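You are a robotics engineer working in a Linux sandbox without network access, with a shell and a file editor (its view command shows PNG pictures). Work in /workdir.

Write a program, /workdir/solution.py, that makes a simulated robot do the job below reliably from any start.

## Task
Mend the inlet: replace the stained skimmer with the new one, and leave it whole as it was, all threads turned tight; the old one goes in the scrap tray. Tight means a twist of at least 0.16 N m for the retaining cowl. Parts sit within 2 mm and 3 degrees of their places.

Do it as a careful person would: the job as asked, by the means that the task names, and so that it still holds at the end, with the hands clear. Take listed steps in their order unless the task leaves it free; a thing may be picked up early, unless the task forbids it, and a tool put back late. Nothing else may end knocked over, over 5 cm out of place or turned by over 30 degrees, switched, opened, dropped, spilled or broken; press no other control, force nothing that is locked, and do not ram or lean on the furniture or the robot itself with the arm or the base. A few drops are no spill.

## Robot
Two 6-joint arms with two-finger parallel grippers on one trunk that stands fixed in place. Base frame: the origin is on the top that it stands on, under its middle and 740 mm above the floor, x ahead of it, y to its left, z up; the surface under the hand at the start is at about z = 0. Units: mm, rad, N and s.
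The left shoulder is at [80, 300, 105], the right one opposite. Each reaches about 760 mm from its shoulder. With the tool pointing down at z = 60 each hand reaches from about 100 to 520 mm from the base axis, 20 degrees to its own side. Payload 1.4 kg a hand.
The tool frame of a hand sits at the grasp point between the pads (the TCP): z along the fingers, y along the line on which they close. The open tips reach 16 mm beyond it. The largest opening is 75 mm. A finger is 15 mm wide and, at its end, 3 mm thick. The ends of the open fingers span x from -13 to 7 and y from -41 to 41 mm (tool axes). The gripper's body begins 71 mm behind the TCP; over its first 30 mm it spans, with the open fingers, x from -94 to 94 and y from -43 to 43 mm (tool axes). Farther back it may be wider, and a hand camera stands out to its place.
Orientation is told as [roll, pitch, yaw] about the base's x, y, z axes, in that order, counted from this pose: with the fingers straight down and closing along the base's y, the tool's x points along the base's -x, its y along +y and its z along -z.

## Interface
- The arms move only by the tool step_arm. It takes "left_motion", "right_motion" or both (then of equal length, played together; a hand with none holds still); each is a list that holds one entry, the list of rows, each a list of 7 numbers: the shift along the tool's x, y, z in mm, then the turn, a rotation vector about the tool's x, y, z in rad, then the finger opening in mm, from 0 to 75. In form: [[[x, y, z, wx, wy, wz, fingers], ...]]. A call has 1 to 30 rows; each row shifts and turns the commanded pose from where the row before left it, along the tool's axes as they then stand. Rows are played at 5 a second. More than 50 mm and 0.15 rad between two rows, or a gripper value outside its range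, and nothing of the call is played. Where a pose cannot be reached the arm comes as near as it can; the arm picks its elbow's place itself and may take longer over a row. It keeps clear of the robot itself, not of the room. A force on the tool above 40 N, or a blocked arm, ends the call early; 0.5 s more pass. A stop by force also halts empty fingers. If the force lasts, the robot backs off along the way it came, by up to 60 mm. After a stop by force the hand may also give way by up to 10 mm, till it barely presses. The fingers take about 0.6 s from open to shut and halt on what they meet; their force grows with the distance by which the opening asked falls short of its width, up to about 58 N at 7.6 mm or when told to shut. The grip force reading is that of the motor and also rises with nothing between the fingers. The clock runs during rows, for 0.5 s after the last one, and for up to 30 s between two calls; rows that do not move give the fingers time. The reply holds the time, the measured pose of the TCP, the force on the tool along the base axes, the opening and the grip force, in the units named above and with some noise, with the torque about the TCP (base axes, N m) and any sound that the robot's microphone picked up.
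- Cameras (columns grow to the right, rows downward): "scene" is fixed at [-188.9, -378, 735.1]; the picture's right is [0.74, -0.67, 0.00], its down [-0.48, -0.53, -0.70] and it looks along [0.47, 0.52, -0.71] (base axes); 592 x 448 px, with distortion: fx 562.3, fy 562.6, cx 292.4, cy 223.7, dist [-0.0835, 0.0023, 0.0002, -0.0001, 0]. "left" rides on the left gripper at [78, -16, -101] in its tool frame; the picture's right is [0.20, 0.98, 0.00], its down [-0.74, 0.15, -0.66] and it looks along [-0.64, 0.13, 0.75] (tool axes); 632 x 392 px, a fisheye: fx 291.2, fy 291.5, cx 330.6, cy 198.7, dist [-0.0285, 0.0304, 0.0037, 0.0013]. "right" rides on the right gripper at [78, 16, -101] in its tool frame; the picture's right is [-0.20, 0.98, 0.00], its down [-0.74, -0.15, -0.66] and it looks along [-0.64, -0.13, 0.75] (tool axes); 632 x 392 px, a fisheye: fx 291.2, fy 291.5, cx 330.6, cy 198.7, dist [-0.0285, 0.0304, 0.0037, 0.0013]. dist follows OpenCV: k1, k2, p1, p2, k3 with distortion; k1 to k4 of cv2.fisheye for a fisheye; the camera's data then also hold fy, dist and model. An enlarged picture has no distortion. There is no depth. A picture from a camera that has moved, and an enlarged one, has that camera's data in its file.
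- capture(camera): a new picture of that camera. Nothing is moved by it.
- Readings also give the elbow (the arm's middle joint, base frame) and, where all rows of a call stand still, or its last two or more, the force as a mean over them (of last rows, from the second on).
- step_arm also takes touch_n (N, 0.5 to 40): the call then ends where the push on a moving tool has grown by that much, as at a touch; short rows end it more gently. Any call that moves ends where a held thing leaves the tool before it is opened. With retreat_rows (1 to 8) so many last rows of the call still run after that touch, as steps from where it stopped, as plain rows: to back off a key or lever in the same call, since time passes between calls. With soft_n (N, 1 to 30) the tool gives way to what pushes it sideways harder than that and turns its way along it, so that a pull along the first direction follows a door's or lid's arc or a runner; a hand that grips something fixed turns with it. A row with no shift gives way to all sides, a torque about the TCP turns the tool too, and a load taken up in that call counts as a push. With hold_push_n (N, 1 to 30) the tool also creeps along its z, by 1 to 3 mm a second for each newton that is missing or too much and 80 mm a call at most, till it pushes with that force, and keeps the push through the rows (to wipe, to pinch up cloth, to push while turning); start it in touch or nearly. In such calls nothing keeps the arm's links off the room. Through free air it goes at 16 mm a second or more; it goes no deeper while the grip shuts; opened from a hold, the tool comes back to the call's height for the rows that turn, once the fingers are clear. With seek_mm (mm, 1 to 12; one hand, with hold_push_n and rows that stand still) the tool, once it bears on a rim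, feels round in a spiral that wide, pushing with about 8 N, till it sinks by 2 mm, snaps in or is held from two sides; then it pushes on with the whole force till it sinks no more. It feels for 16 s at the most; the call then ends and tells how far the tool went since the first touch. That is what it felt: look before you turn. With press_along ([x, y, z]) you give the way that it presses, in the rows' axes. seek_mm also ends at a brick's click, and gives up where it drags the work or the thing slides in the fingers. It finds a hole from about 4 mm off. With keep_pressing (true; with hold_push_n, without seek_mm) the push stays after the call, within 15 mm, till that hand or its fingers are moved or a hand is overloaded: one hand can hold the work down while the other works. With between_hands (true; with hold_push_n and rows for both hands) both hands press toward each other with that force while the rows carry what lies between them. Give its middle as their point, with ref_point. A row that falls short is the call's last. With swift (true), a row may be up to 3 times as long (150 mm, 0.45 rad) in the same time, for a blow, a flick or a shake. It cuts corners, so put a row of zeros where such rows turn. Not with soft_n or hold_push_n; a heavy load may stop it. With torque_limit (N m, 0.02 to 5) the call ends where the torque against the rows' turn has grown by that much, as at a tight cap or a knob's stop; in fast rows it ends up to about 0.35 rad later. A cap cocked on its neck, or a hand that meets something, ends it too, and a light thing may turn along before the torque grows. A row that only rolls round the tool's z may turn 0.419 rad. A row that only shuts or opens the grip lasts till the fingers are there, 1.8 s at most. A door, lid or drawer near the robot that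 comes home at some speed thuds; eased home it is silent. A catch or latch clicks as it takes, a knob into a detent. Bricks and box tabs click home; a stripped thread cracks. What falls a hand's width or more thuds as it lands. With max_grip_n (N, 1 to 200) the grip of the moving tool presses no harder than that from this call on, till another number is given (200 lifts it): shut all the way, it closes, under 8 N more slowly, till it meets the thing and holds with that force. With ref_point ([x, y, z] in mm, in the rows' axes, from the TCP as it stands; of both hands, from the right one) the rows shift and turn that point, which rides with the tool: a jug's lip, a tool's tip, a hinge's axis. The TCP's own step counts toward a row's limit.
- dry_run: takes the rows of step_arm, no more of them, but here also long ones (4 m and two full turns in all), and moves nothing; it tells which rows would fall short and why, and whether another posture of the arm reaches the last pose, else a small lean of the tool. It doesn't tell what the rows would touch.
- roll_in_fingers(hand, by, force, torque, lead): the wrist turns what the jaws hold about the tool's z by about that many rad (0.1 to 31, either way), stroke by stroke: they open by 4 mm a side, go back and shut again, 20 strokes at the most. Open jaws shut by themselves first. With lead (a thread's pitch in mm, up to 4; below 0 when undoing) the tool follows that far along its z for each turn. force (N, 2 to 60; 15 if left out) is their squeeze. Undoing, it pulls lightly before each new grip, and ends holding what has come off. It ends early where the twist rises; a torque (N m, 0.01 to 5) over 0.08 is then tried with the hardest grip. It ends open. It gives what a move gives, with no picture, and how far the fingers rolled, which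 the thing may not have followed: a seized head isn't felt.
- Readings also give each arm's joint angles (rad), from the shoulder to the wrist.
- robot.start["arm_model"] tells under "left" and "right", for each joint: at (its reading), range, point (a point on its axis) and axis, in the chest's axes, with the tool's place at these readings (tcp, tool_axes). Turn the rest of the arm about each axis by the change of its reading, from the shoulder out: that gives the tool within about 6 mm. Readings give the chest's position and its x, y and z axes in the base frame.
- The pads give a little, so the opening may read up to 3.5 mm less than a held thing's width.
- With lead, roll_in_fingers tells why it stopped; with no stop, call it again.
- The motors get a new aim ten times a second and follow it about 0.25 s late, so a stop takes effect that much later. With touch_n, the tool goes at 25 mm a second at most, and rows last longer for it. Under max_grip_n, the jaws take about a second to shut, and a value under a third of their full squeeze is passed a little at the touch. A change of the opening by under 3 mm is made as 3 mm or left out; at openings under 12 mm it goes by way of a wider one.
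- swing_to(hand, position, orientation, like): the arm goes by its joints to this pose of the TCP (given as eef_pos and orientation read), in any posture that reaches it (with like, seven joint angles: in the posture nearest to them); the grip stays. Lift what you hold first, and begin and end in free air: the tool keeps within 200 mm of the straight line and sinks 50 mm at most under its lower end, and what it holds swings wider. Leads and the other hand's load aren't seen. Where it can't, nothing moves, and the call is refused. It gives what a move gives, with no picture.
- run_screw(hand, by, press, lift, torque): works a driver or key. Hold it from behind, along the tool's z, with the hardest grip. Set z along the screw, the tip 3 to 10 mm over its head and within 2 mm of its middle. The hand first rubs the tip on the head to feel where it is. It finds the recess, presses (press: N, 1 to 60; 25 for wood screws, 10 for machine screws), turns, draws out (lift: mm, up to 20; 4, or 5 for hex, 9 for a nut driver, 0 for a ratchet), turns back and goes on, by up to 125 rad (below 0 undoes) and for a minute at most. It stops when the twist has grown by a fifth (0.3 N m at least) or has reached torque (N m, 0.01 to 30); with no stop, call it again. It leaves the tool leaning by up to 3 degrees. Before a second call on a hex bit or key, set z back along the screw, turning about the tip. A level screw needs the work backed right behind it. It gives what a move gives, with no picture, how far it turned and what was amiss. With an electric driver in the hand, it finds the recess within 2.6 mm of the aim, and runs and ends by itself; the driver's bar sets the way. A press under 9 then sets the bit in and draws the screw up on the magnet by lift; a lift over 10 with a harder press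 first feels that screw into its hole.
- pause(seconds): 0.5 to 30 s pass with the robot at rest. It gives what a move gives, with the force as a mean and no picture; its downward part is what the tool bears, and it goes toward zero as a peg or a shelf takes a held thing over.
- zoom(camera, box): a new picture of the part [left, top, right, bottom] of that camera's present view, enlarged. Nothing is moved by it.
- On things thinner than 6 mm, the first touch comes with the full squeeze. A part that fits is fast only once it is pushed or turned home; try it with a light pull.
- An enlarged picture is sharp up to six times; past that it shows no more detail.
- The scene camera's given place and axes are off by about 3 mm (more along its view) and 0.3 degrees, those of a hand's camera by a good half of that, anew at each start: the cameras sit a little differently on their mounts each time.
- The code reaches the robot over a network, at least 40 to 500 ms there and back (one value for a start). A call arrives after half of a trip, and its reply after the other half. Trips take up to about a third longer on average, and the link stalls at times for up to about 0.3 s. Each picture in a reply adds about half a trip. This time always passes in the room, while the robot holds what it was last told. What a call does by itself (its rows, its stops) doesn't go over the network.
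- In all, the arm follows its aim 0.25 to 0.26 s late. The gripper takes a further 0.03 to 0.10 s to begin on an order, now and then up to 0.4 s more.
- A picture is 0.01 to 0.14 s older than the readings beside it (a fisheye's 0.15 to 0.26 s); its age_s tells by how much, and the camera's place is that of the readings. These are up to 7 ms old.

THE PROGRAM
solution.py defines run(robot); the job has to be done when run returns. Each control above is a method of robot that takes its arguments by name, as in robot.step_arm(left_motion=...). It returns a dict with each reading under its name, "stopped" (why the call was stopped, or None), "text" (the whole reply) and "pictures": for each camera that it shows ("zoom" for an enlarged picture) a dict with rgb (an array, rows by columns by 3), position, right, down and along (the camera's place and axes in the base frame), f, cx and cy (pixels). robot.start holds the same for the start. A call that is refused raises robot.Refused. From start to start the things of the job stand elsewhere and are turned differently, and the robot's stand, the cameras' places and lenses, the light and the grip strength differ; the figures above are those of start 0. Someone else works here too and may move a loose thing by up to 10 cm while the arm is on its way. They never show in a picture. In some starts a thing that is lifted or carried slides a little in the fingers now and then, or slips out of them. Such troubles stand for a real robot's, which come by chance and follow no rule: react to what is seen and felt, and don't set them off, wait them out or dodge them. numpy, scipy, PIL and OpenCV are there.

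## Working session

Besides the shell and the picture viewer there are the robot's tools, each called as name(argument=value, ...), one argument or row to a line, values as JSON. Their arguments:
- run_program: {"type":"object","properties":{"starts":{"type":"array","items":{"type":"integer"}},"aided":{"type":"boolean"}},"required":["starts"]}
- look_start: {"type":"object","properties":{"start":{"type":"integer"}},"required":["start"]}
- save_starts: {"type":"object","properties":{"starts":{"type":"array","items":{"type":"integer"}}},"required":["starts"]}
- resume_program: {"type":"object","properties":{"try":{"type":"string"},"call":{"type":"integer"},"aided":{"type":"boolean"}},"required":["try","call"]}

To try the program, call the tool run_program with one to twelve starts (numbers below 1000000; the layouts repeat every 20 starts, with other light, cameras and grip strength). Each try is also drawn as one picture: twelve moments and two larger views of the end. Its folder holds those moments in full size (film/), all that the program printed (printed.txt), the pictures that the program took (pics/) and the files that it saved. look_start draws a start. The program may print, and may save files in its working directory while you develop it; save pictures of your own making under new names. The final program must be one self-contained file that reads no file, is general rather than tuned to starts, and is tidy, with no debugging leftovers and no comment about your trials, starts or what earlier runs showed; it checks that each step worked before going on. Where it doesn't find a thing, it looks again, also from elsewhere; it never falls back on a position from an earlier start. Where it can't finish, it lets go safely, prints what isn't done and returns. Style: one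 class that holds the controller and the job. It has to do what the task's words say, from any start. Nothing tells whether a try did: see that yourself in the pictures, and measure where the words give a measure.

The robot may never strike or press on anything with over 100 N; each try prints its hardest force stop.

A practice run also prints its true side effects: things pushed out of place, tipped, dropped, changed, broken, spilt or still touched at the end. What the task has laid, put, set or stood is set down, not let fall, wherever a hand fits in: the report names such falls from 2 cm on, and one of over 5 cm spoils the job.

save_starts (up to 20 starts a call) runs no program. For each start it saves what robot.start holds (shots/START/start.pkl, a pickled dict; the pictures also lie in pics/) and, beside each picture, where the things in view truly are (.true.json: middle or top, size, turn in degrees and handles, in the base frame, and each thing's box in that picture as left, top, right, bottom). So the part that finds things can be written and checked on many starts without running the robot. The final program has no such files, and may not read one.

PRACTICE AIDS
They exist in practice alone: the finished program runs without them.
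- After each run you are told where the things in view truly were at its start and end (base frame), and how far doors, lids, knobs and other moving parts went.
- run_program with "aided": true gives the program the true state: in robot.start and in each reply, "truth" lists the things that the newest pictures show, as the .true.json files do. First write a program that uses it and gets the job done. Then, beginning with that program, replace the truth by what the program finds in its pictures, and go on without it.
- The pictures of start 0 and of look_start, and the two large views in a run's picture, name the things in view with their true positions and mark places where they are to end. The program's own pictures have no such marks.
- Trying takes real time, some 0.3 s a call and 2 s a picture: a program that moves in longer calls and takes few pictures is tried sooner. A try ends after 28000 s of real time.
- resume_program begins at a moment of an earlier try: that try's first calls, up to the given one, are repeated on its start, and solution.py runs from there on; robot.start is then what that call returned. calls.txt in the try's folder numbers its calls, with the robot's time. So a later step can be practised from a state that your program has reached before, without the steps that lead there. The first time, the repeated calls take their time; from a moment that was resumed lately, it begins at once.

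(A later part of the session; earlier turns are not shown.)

View /workdir/pics/m.png

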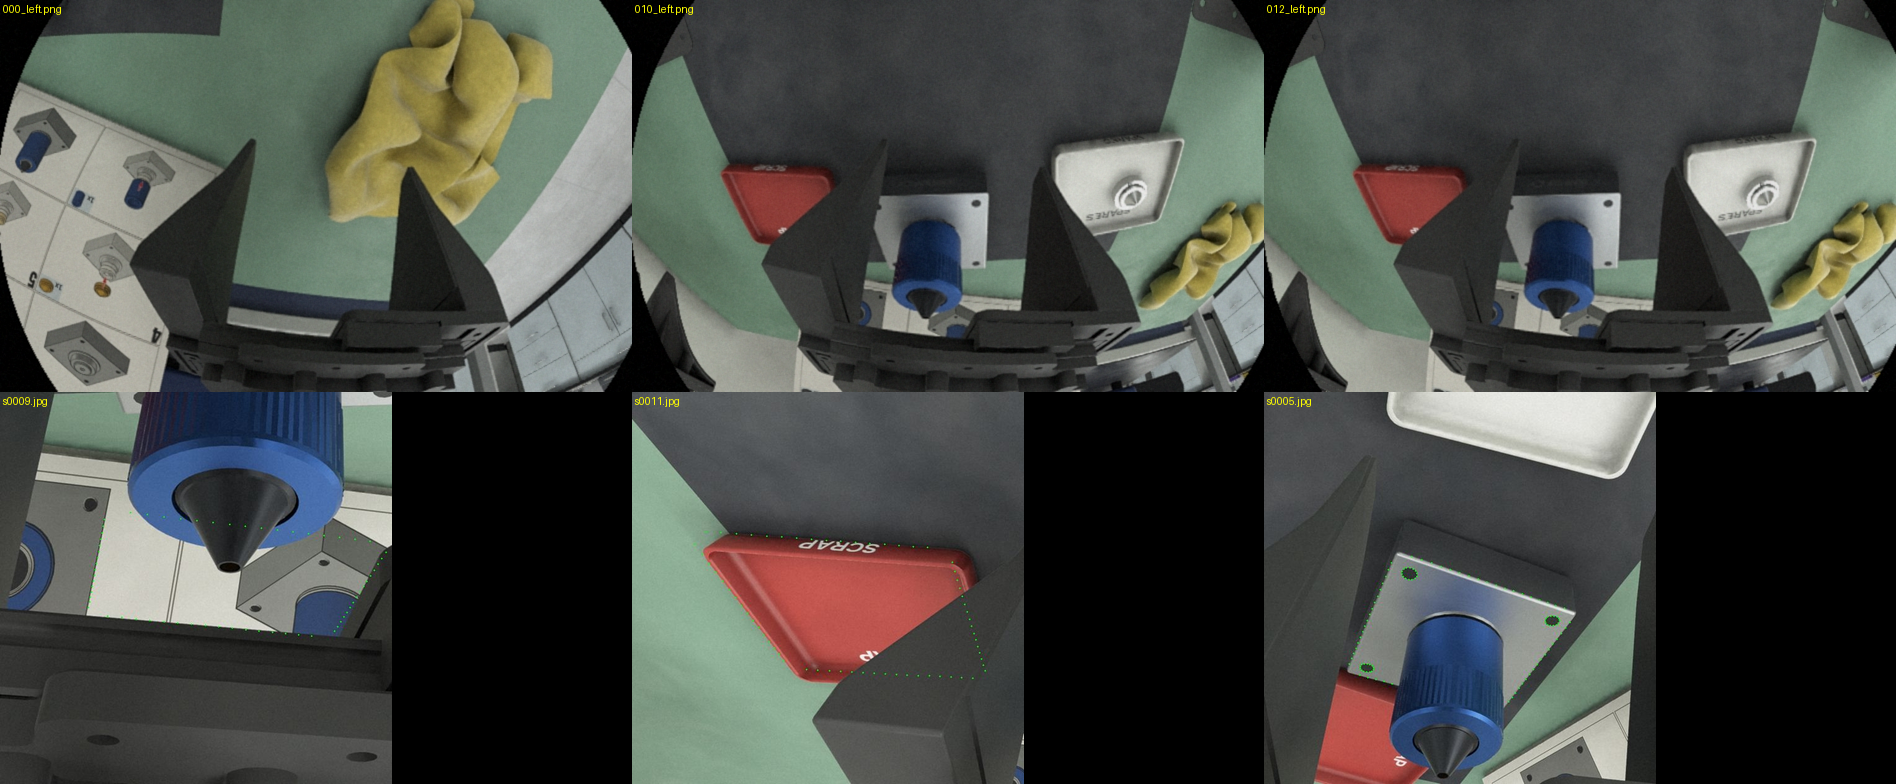

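```bash
cd /workdir/dev; ls; wc -l core2.py; sed -n 1,470p core2.py
```

```text
base0.py
build.py
cal1.py
cal2.py
cal3.py
cal4.py
cal5.py
cal_004_start0.pkl
cal_004_start0b.pkl
cal_004_start4.pkl
cal_004_start4b.pkl
core1.py
core2.py
devtail.py
e1.py
e2.py
e3.py
e4.py
e5.py
e6.py
e7.py
fing.py
full.py
geo1.py
geo2.py
geo3.py
geo4.py
kin.py
last.sh
lay.py
mont.py
off.py
t1.py
t2.py
vis0.py
1071 core2.py
"""Replaces the stained skimmer of an ion inlet.

The left hand unscrews the cowl and sets it and the parts above the skimmer aside, the right hand takes
the stained skimmer to the scrap tray, and the left hand builds the inlet up again on the new skimmer.
Things are found by laying models of their edges on the pictures. Each arm learns its joint errors from
views of the inlet block. Lengths are in mm, and a part's pose is that of the middle of its foot.
"""
import cv2
import numpy as np
from scipy.ndimage import map_coordinates
from scipy.optimize import least_squares
from scipy.spatial.transform import Rotation

UP = np.array([0.0, 0.0, 1.0])
DOWN = np.diag([-1.0, 1.0, -1.0])
SIDE = {"left": 1, "right": -1}
JOINTS = [0, 1, 3, 4, 5, 6]
WRIST = 3
# Likely size of an arm's errors: joint offsets, sag per N m, shift and turn of the camera on its mount.
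ARM_SPREAD = np.r_[np.radians([1.5, 1.5, 1.5, 2.5, 2.5, 2.5, 0.15, 0.3, 0.6]), [0.3] * 3, np.radians([0.25] * 3)]

# A finger in tool axes, y counted from its pad: the outline that the camera sees, and its tip and root.
FINGER_OUTLINE = np.array([[6.1, 7.1, -10.7], [6.1, 2.6, 14.8], [5.4, 1.1, 16.0],
                           [4.2, 0.2, 16.0], [-5.8, -0.2, 14.8], [-31.0, 0.6, -13.9]])
FINGER_TIP = np.array([[7, 0, 16], [7, 4, 16], [-7, 4, 16], [-7, 0, 16]], float)
FINGER_ROOT = np.array([[7, 0, -71], [7, 32, -71], [-85, 32, -71], [-85, 0, -71]], float)
GRIPPER_BODY = np.array([[x, y, -71] for x in np.linspace(-94, 100, 9) for y in (-43, 0, 43)], float)
TIPS = 16.0

BLOCK, SPARES, SCRAP = "inlet block", "spares tray", "scrap tray"
COWL, UPPER, OLD, NEW = "retaining cowl", "stack of rings and cones", "stained skimmer", "new skimmer"
BLOCK_TOP, TRAY_FLOOR, TRAY_RIM = 32.0, 4.0, 16.0
THREAD_PITCH, THREAD_LENGTH = 1.5, 4.5
LIGHT, BLUE, RED = range(3)
NEAR, ALL, FAR = 1, 0, -1
# Round edges: radius, height, the side that shows, the picture layer, and the sign of its step inward (0: either).
SKIMMER_RINGS = [(19, 0, NEAR, LIGHT, 0), (18.8, 8.7, ALL, LIGHT, 0), (15.1, 9, NEAR, LIGHT, 0), (15.1, 11.6, NEAR, LIGHT, 0),
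                 (13.85, 12.8, ALL, LIGHT, 0), (10.05, 12.9, ALL, LIGHT, 0), (0.8, 21.9, ALL, LIGHT, 0)]
UPPER_RINGS = [(19.1, 0, NEAR, LIGHT, 0), (19, 8.8, NEAR, BLUE, -1), (19, 17.9, NEAR, LIGHT, 0), (19, 26.8, NEAR, BLUE, 1),
               (19, 26.8, NEAR, LIGHT, -1), (19, 35.4, NEAR, LIGHT, 0), (15.1, 38.8, NEAR, LIGHT, 0), (2.5, 55.7, ALL, LIGHT, 0)]
COWL_RINGS = [(27, 0, NEAR, BLUE, 1), (26.75, 55.6, NEAR, LIGHT, 0), (26.1, 56.4, FAR, BLUE, 1),
              (25.2, 57, NEAR, LIGHT, 0), (15.7, 57, ALL, LIGHT, 0)]
# Tiers are (radius, top) of cylinders that enclose a part; seat is the height of its foot on the block.
PARTS = {
    COWL: dict(rings=COWL_RINGS, tiers=[(27, 57)], seat=36.0, grasp=22.0),
    UPPER: dict(rings=UPPER_RINGS, tiers=[(19, 40), (10, 56)], seat=53.0, grasp=17.5),
    OLD: dict(rings=SKIMMER_RINGS, tiers=[(19, 13), (8, 22)], seat=44.0, grasp=18.0),
    NEW: dict(rings=SKIMMER_RINGS, tiers=[(19, 13), (8, 22)], seat=44.0, grasp=17.5),
}
BOSS_TIERS = [(27, 36), (22, 44), (15, 48)]


# ---- poses

def frame(place=(0, 0, 0), turn=(0, 0, 0)):
    pose = np.eye(4)
    pose[:3, :3] = cv2.Rodrigues(np.array(turn, float))[0]
    pose[:3, 3] = place
    return pose


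def upright(place, yaw):
    pose = frame(place, UP * yaw)
    pose[:3, :3] = pose[:3, :3] @ DOWN
    return pose


def inverse(pose):
    back = np.eye(4)
    back[:3, :3] = pose[:3, :3].T
    back[:3, 3] = -pose[:3, :3].T @ pose[:3, 3]
    return back


def carry(pose, points):
    return np.asarray(points, float) @ pose[:3, :3].T + pose[:3, 3]


def gap(start, end):
    """Shift and turn, in the common frame, that lead from one pose to another."""
    return np.r_[end[:3, 3] - start[:3, 3], Rotation.from_matrix(end[:3, :3] @ start[:3, :3].T).as_rotvec()]


def moved(pose, shift, turn=(0, 0, 0)):
    out = frame(pose[:3, 3] + shift, turn)
    out[:3, :3] = out[:3, :3] @ pose[:3, :3]
    return out


def heading(pose):
    return np.arctan2(-pose[0, 1], pose[1, 1])


def tilt(pose):
    return np.arccos(min(1.0, abs(pose[2, 2])))


def wrap(angle, period=2 * np.pi):
    return (angle + period / 2) % period - period / 2


def unit(vectors):
    return vectors / np.maximum(np.linalg.norm(vectors, axis=-1, keepdims=True), 1e-9)


def steps(reach, step):
    count = int(round(reach / step))
    return np.arange(-count, count + 1) * step


def grid(*axes):
    return np.stack(np.meshgrid(*axes), -1).reshape(-1, len(axes))


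# ---- edge models: rows of point, tangent, picture layer, sign of the step to the tangent's left, weight

def ring(radius, height, count, centre=(0, 0), mark=(LIGHT, 1, 1)):
    a = np.linspace(0, 2 * np.pi, count, endpoint=False)
    return np.c_[centre[0] + radius * np.cos(a), centre[1] + radius * np.sin(a), np.full(count, float(height)),
                 -np.sin(a), np.cos(a), np.zeros(count), np.tile(mark, (count, 1))]


def line(start, end, count, margin, mark):
    start, end = np.array(start, float), np.array(end, float)
    share = np.linspace(margin, 1 - margin, count)[:, None]
    return np.c_[start + share * (end - start), np.tile([*unit(end - start), *mark], (count, 1))]


def rectangle(half, height, count, mark):
    corners = np.c_[np.array([[1, 1], [-1, 1], [-1, -1], [1, -1]]) * half, [height] * 4]
    return np.vstack([line(a, b, count, 0.08, mark) for a, b in zip(corners, np.roll(corners, -1, 0))])


def edges_of(name, eye):
    """The edges of a thing that show from the point eye, both in the thing's own frame."""
    if name == BLOCK:
        holes = [ring(3.8, BLOCK_TOP, 14, centre, (LIGHT, -1, 1)) for centre in grid([-40, 40], [-40, 40])]
        return np.vstack(holes + [rectangle([50, 50], BLOCK_TOP - 1.3, 18, (LIGHT, 1, 0.15))])
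    if name in (SPARES, SCRAP):
        return rectangle([65, 55], TRAY_RIM - 2, 16, (LIGHT if name == SPARES else RED, 1, 0.3))
    pieces = []
    for radius, height, side, layer, sign in PARTS[name]["rings"]:
        curve = ring(radius, height, int(np.clip(2.5 * radius, 10, 48)), mark=(layer, sign, 1))
        facing = (unit(curve[:, :2]) * unit(eye[:2] - curve[:, :2])).sum(1)
        pieces.append(curve[side * facing >= 0.2 * abs(side)])
    return np.vstack(pieces)


def behind_cylinder(eye, points, foot, radius, height):
    levels = foot[2] + np.linspace(0, height, 12)[:, None]
    share = (levels - points[:, 2]) / (eye[2] - points[:, 2])
    crossing = points[:, :2] + share[..., None] * (eye[:2] - points[:, :2])
    return ((share > 0) & (np.linalg.norm(crossing - foot[:2], axis=-1) < radius)).any(0)


# ---- pictures

def camera_pose(picture):
    pose = frame(picture["position"])
    pose[:3, :3] = Rotation.from_matrix(np.array([picture[k] for k in ("right", "down", "along")]).T).as_matrix()
    return pose


def project(picture, points):
    """Pixels of points given in the camera's frame."""
    x, y, z = np.moveaxis(points, -1, 0)
    k = picture.get("dist")
    if picture.get("model") == "fisheye":
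        off = np.hypot(x, y) + 1e-9
        angle = np.arctan2(off, z)
        square = angle * angle
        scale = angle * (1 + square * (k[0] + square * (k[1] + square * (k[2] + square * k[3])))) / off
    else:
        scale = 1 / np.maximum(z, 1.0)
        if k is not None:
            square = np.minimum((x * x + y * y) * scale * scale, 1.5)
            scale = scale * (1 + square * (k[0] + square * k[1]))
    return np.stack([picture["cx"] + picture["f"] * x * scale, picture["cy"] + picture.get("fy", picture["f"]) * y * scale], -1)


def as_view(picture, eye):
    """A picture with its camera's pose, its layers and a mask of the pixels that may be used."""
    red, green, blue = np.log(np.moveaxis(picture["rgb"], -1, 0).astype(np.float32) + 15)
    return dict(picture, eye=eye, layers=np.stack([blue, blue - red, red - green]),
                free=np.pad(np.ones(np.array(blue.shape) - 6, np.uint8), 3))


def blurred(view, blur):
    return np.stack([cv2.GaussianBlur(layer, (0, 0), blur) for layer in view["layers"]])


def pixel_index(view, pixels):
    height, width = view["free"].shape
    pixels = np.clip(np.rint(pixels), 0, [width - 1, height - 1]).astype(int)
    return pixels[..., 1] * width + pixels[..., 0]


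def outline(view, pose, curve):
    """Pixels of a curve and the normals that point to its left as the camera sees it."""
    pose = inverse(view["eye"]) @ pose
    pixels = project(view, carry(pose, curve[:, :3]))
    along = unit(project(view, carry(pose, curve[:, :3] + 0.2 * curve[:, 3:6])) - pixels)
    return pixels, np.c_[along[:, 1], -along[:, 0]]


def pixels_per_mm(view, pose):
    return view["f"] / np.linalg.norm(pose[:3, 3] + 20 * UP - view["eye"][:3, 3])


def sweep(view, model, poses, shifts, grain):
    """For each pose the shift that lays the model best on edges, as (score, pose), the best first."""
    blur = max(0.8, 0.6 * grain * pixels_per_mm(view, poses[len(poses) // 2]))
    down, right = (slope.reshape(-1) for slope in np.gradient(blurred(view, blur), axis=(1, 2)) * (view["free"] * blur / 0.07))
    back, rated = inverse(view["eye"]), []
    for pose in poses:
        curve = model(pose)
        normals = outline(view, pose, curve)[1]
        points = carry(back @ pose, curve[:, :3])[None] + (shifts @ back[:3, :3].T)[:, None]
        index = pixel_index(view, project(view, points)) + curve[:, 6].astype(int) * view["free"].size
        slope = right[index] * normals[:, 0] + down[index] * normals[:, 1]
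        score = np.tanh(np.where(curve[:, 7] == 0, np.abs(slope), slope * curve[:, 7])).mean(1)
        rated.append((score.max(), moved(pose, shifts[score.argmax()])))
    return sorted(rated, key=lambda item: -item[0])


def find_edges(layers, curve, pixels, normals, reach):
    """For each point of a curve the steepest fitting edge along its normal, and whether there is one."""
    offsets = steps(reach, 0.5)
    at = pixels[:, None] + offsets[:, None] * normals[:, None]
    profile = map_coordinates(layers, [curve[:, 6:7] + 0 * offsets, at[..., 1], at[..., 0]], order=1, mode="nearest")
    slope = 2 * np.gradient(profile, axis=1)
    slope = np.where(curve[:, 7:8] == 0, np.abs(slope), slope * curve[:, 7:8])
    best, peak = slope.argmax(1), slope.max(1)
    weight = np.clip(slope - 0.5 * peak[:, None], 0, None) * (np.abs(offsets - offsets[best, None]) < 2.1)
    offset = (weight * offsets).sum(1) / (weight.sum(1) + 1e-9)
    return pixels + offset[:, None] * normals, (peak > 0.03) & (best > 0) & (best < len(offsets) - 1)


def fit_edges(view, curve, pose, spread, reaches):
    """Fits a curve's pose to edges. Gives the pose, the share of the curve that lies on edges, and the covariance."""
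    curve = curve[view["free"].ravel()[pixel_index(view, outline(view, pose, curve)[0])] > 0]
    if len(curve) < 20:
        return pose, 0.0, None
    layers, back, x = blurred(view, 0.9), inverse(view["eye"]), np.zeros(6)

    def posed(v):
        return pose @ frame(v[:3] * spread[:3], v[3:] * spread[3:])

    def misses(v):
        return ((project(view, carry(back @ posed(v), curve[:, :3])) - edges) * normals).sum(1)

    for number, reach in enumerate(reaches, 1):
        pixels, normals = outline(view, posed(x), curve)
        edges, good = find_edges(layers, curve, pixels, normals, max(reach, 3.0))
        weight = good * (curve[:, 8] if number == len(reaches) else 1.0) / max(0.6, reach / 5)
        fit = least_squares(lambda v: np.r_[misses(v) * weight, v], x, loss="soft_l1", max_nfev=20)
        x = fit.x
    on_edge = good & (np.abs(misses(x)) * np.sqrt(curve[:, 8]) < 1.5)
    return posed(x), on_edge.mean(), np.linalg.pinv(fit.jac.T @ fit.jac) * np.outer(spread, spread)


def spot(view, model, guess, reach, grain, spread, swing=0.0, axis=UP):
    """Fits a model that lies within reach of a guess, and may be turned by swing about one of its axes."""
    pose, size = guess, np.linalg.norm(model(guess)[:, :3], axis=1).mean()
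    along = unit(guess[:3, 3] + 20 * UP - view["eye"][:3, 3])
    across = unit(np.cross(along, view["eye"][:3, 1]))
    axes = np.array([across, np.cross(along, across), along])
    for step, span, turn in ((grain, reach, swing), (grain / 3, 1.4 * grain, min(swing, grain / size))):
        shifts = grid(steps(span, step), steps(span, step), steps(4.0 * grain, 4.0 * step)) @ axes
        poses = [pose @ frame(turn=np.multiply(axis, angle)) for angle in steps(turn, 1.5 * step / size)]
        pose = sweep(view, model, poses, shifts, step)[0][1]
    reaches = np.array([1.2, 0.6, 0.3, 0.0] if grain > 1 else [0.4, 0.0]) * grain * pixels_per_mm(view, pose)
    return fit_edges(view, model(pose), pose, np.array(spread, float), reaches)


class InletJob:
    def __init__(self, robot):
        self.robot = robot
        self.state = dict(robot.start)
        self.lens = dict(robot.start["pictures"])
        self.chest = np.array(robot.start["chest position"], float)
        self.arm = {hand: {key: np.array(robot.start["arm_model"][hand][key], float)
                           for key in ("at", "range", "point", "axis", "tcp", "tool_axes")} for hand in SIDE}
        self.mount = {hand: inverse(self.reading(hand)) @ camera_pose(self.lens[hand]) for hand in SIDE}
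        self.errors = {hand: np.zeros(len(ARM_SPREAD)) for hand in SIDE}
        self.opening = {hand: 75.0 for hand in SIDE}
        self.wrist_reserve = 0.04
        self.poses = {}
        self.built = {name: PARTS[name]["seat"] for name in (OLD, UPPER, COWL)}
        self.held = {}

    # ---- the arms as they truly stand

    def reading(self, hand):
        pose = frame(self.state[hand + "_eef_pos"])
        pose[:3, :3] = Rotation.from_euler("xyz", self.state[hand + "_orientation"]).as_matrix() @ DOWN
        return pose

    def chain(self, hand, angles):
        """The tool's pose at these joint angles, with each joint's axis and a point on it."""
        arm, pose, axes, points = self.arm[hand], frame(self.chest), [], []
        for joint, angle in zip(JOINTS, angles):
            axis, point = unit(arm["axis"][joint]), arm["point"][joint]
            axes.append(pose[:3, :3] @ axis)
            points.append(carry(pose, point))
            link = frame(turn=axis * (angle - arm["at"][joint]))
            link[:3, 3] = point - link[:3, :3] @ point
            pose = pose @ link
        tool = frame(arm["tcp"])
        tool[:3, :3] = unit(arm["tool_axes"]).T
        return pose @ tool, np.array(axes), np.array(points)

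    def true_pose(self, hand, angles, errors):
        tool, axes, points = self.chain(hand, angles)
        masses = np.array([1.2, 1.0, 0.7, 0.9])
        centres = np.array([(points[1] + points[2]) / 2, (points[2] + points[3]) / 2, points[4], points[5] + 60 * tool[:3, 2]])
        angles = angles + errors[:6]
        for joint in (1, 2, 3):
            moment = masses[joint - 1:] @ (centres[joint - 1:] - points[joint])
            angles[joint] += errors[5 + joint] * np.cross(moment, -9.81e-3 * UP) @ axes[joint]
        return self.chain(hand, angles)[0]

    def solve(self, hand, goal, angles=None, as_read=False):
        """Joint angles for a pose and their least room to a limit. At the wrist's limit the tool leans instead."""
        arm = self.arm[hand]
        low, high = arm["range"][JOINTS].T
        highest = np.inf if as_read else high[WRIST] - self.wrist_reserve
        if angles is None:
            angles = np.r_[self.bearing(hand, goal[:3, 3]) * arm["axis"][0, 2], arm["at"][JOINTS[1:5]], 0.0]
        for _ in range(40):
            tool, axes, points = self.chain(hand, angles)
            miss = gap(tool if as_read else self.true_pose(hand, angles, self.errors[hand]), goal) * np.repeat([1, 200], 3)
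            slope = np.vstack([np.cross(axes, tool[:3, 3] - points).T, 200 * axes.T])
            step = np.linalg.solve(slope.T @ slope + np.eye(6), slope.T @ miss)
            if angles[WRIST] + step[WRIST] > highest:
                miss -= slope[:, WRIST] * (highest - angles[WRIST])
                slope[:3, WRIST] = 0
                step = np.linalg.solve(slope.T @ slope + np.eye(6), slope.T @ miss)
                step[WRIST] = highest - angles[WRIST]
            angles = angles + step / max(1.0, np.abs(step).max() / 0.35)
            if np.abs(step).max() < 2e-4:
                return angles, np.delete(np.minimum(angles - low, high - angles), WRIST).min()
        return angles, -1.0

    def bearing(self, hand, place):
        way = place - self.chest - self.arm[hand]["point"][0]
        return np.arctan2(way[1], way[0])

    def angles(self, hand):
        rounded = np.array(self.state[hand + "_joint angles"], float)[JOINTS]
        return self.solve(hand, self.reading(hand), rounded, as_read=True)[0]

    def tool(self, hand):
        return self.true_pose(hand, self.angles(hand), self.errors[hand])

    def camera(self, hand, errors):
        return self.mount[hand] @ frame(errors[9:12], errors[12:])

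    def yaw(self, hand, pose):
        """A pose's yaw, counted so that it has no jump within the hand's range."""
        middle = -0.85 * SIDE[hand]
        return middle + wrap(heading(pose) - middle)

    # ---- what is where

    def where(self, name):
        if name in self.built:
            return self.poses[BLOCK] @ frame(UP * self.built[name])
        if name in self.held:
            hand, grip = self.held[name]
            return self.tool(hand) @ grip
        return self.poses[name]

    def ground(self, place):
        """The height of what lies under a place."""
        for name, half, height in ((BLOCK, (50, 50), BLOCK_TOP), (SPARES, (60, 50), TRAY_FLOOR), (SCRAP, (60, 50), TRAY_FLOOR)):
            if name in self.poses and (np.abs(carry(inverse(self.poses[name]), [*place[:2], 0])[:2]) < half).all():
                return height
        return 0.0

    def obstacles(self, but=None):
        """Upright prisms, each a pose, the half sides of a rectangle, a radius round that, and the height of the top."""
        block = self.poses[BLOCK]
        prisms = [(block, (50, 50), 0, BLOCK_TOP)] + [(block, (0, 0), radius, top) for radius, top in BOSS_TIERS]
        for name in (*self.built, *self.poses):
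            if name in PARTS and name != but and name not in self.held:
                pose = self.where(name)
                prisms += [(pose, (0, 0), radius, pose[2, 3] + top) for radius, top in PARTS[name]["tiers"]]
            elif name in (SPARES, SCRAP):
                for x, y, half in ((61, 0, (4, 55)), (-61, 0, (4, 55)), (0, 51, (65, 4)), (0, -51, (65, 4))):
                    prisms.append((self.poses[name] @ frame([x, y, 0]), half, 0, TRAY_RIM))
        return prisms

    def hull(self, hand, opening):
        """Points on the outside of the gripper and of what it holds, in tool axes."""
        finger = np.vstack([FINGER_TIP + share * (FINGER_ROOT - FINGER_TIP) for share in (0, 0.06, 0.13, 0.25, 0.4, 0.6, 0.8, 1)])
        finger = finger + [0, opening / 2, 0]
        points = [finger, finger * [1, -1, 1], GRIPPER_BODY]
        for name, (holder, grip) in self.held.items():
            if holder == hand:
                points += [carry(grip, ring(share * PARTS[name]["tiers"][0][0], 0, 16)[:, :3]) for share in (0.4, 1)]
        return np.vstack(points)

    @staticmethod
    def distances(points, prisms):
        """How far each point is beside each prism, and how far above its top."""
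        beside, above = [], []
        for pose, half, radius, top in prisms:
            out = np.abs(carry(inverse(pose), points)[:, :2]) - half
            beside.append(np.linalg.norm(np.maximum(out, 0), axis=1) + np.minimum(out.max(1), 0) - radius)
            above.append(points[:, 2] - top)
        return np.array(beside), np.array(above)

    def clearance(self, points, but=None):
        trunk = [(frame(), (0, 0), 52, 70), (frame(), (0, 0), 35, 1000)]
        return np.maximum(*self.distances(points, self.obstacles(but) + trunk)).min()

    def choose_yaw(self, hand, places, opening, but=None, wish=None):
        """The yaw with the most room for the open hand at these places, and its merit in mm of clearance."""
        wish = self.yaw(hand, self.tool(hand)) if wish is None else wish
        hull, rated = self.hull(hand, opening)[:-32 if but in self.held else None], []
        for yaw in self.bearing(hand, places[0]) + steps(1.75, 0.175):
            merit = min(14.0, *(self.clearance(carry(upright(place, yaw), hull), but) for place in places))
            for place in places:
                angles, room = self.solve(hand, upright(place, yaw))
                merit -= 100 * max(0.0, 0.15 - room) + 60 * tilt(self.true_pose(hand, angles, self.errors[hand]))
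            rated.append((merit - abs(yaw - wish), yaw, merit))
        return max(rated)[1:]

    # ---- moving

    def call(self, name, **arguments):
        reply = getattr(self.robot, name)(**arguments)
        self.state.update(reply)
        return reply

    def play(self, hand, rows, **options):
        """Plays rows. Tells whether all were played, and notices the loss of what the hand holds."""
        whole = True
        for first in range(0, len(rows), 30):
            reply = self.call("step_arm", **{hand + "_motion": [rows[first:first + 30]]}, **options)
            if "out of reach" in reply["text"]:
                self.wrist_reserve = min(0.16, self.wrist_reserve + 0.03)
            if reply["stopped"] or "out of reach" in reply["text"]:
                whole = False
                break
        for name, (holder, _) in list(self.held.items()):
            if holder == hand and self.state[hand + "_width"] < 2 * PARTS[name]["tiers"][0][0] - 12:
                self.lose(name)
        return whole

    def lose(self, name):
        foot = self.where(name)[:3, 3]
        del self.held[name]
        self.poses[name] = frame([*foot[:2], self.ground(foot)])
        raise RuntimeError(f"the {name} slipped out of the fingers")

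    def still(self, hand, count):
        return [[0.0] * 6 + [self.opening[hand]]] * count

    def rows_through(self, hand, poses):
        rows, angles, last = [], self.angles(hand), self.reading(hand)
        for goal in poses:
            angles, room = self.solve(hand, goal, angles)
            if room < 0:
                raise RuntimeError(f"the {hand} hand cannot reach {np.round(goal[:3, 3])}")
            pose = self.chain(hand, angles)[0]
            step = gap(np.eye(4), inverse(last) @ pose)
            count = int(max(np.linalg.norm(step[:3]) / 48, np.linalg.norm(step[3:]) / 0.148)) + 1
            rows += [[*map(float, step / count), self.opening[hand]]] * count
```

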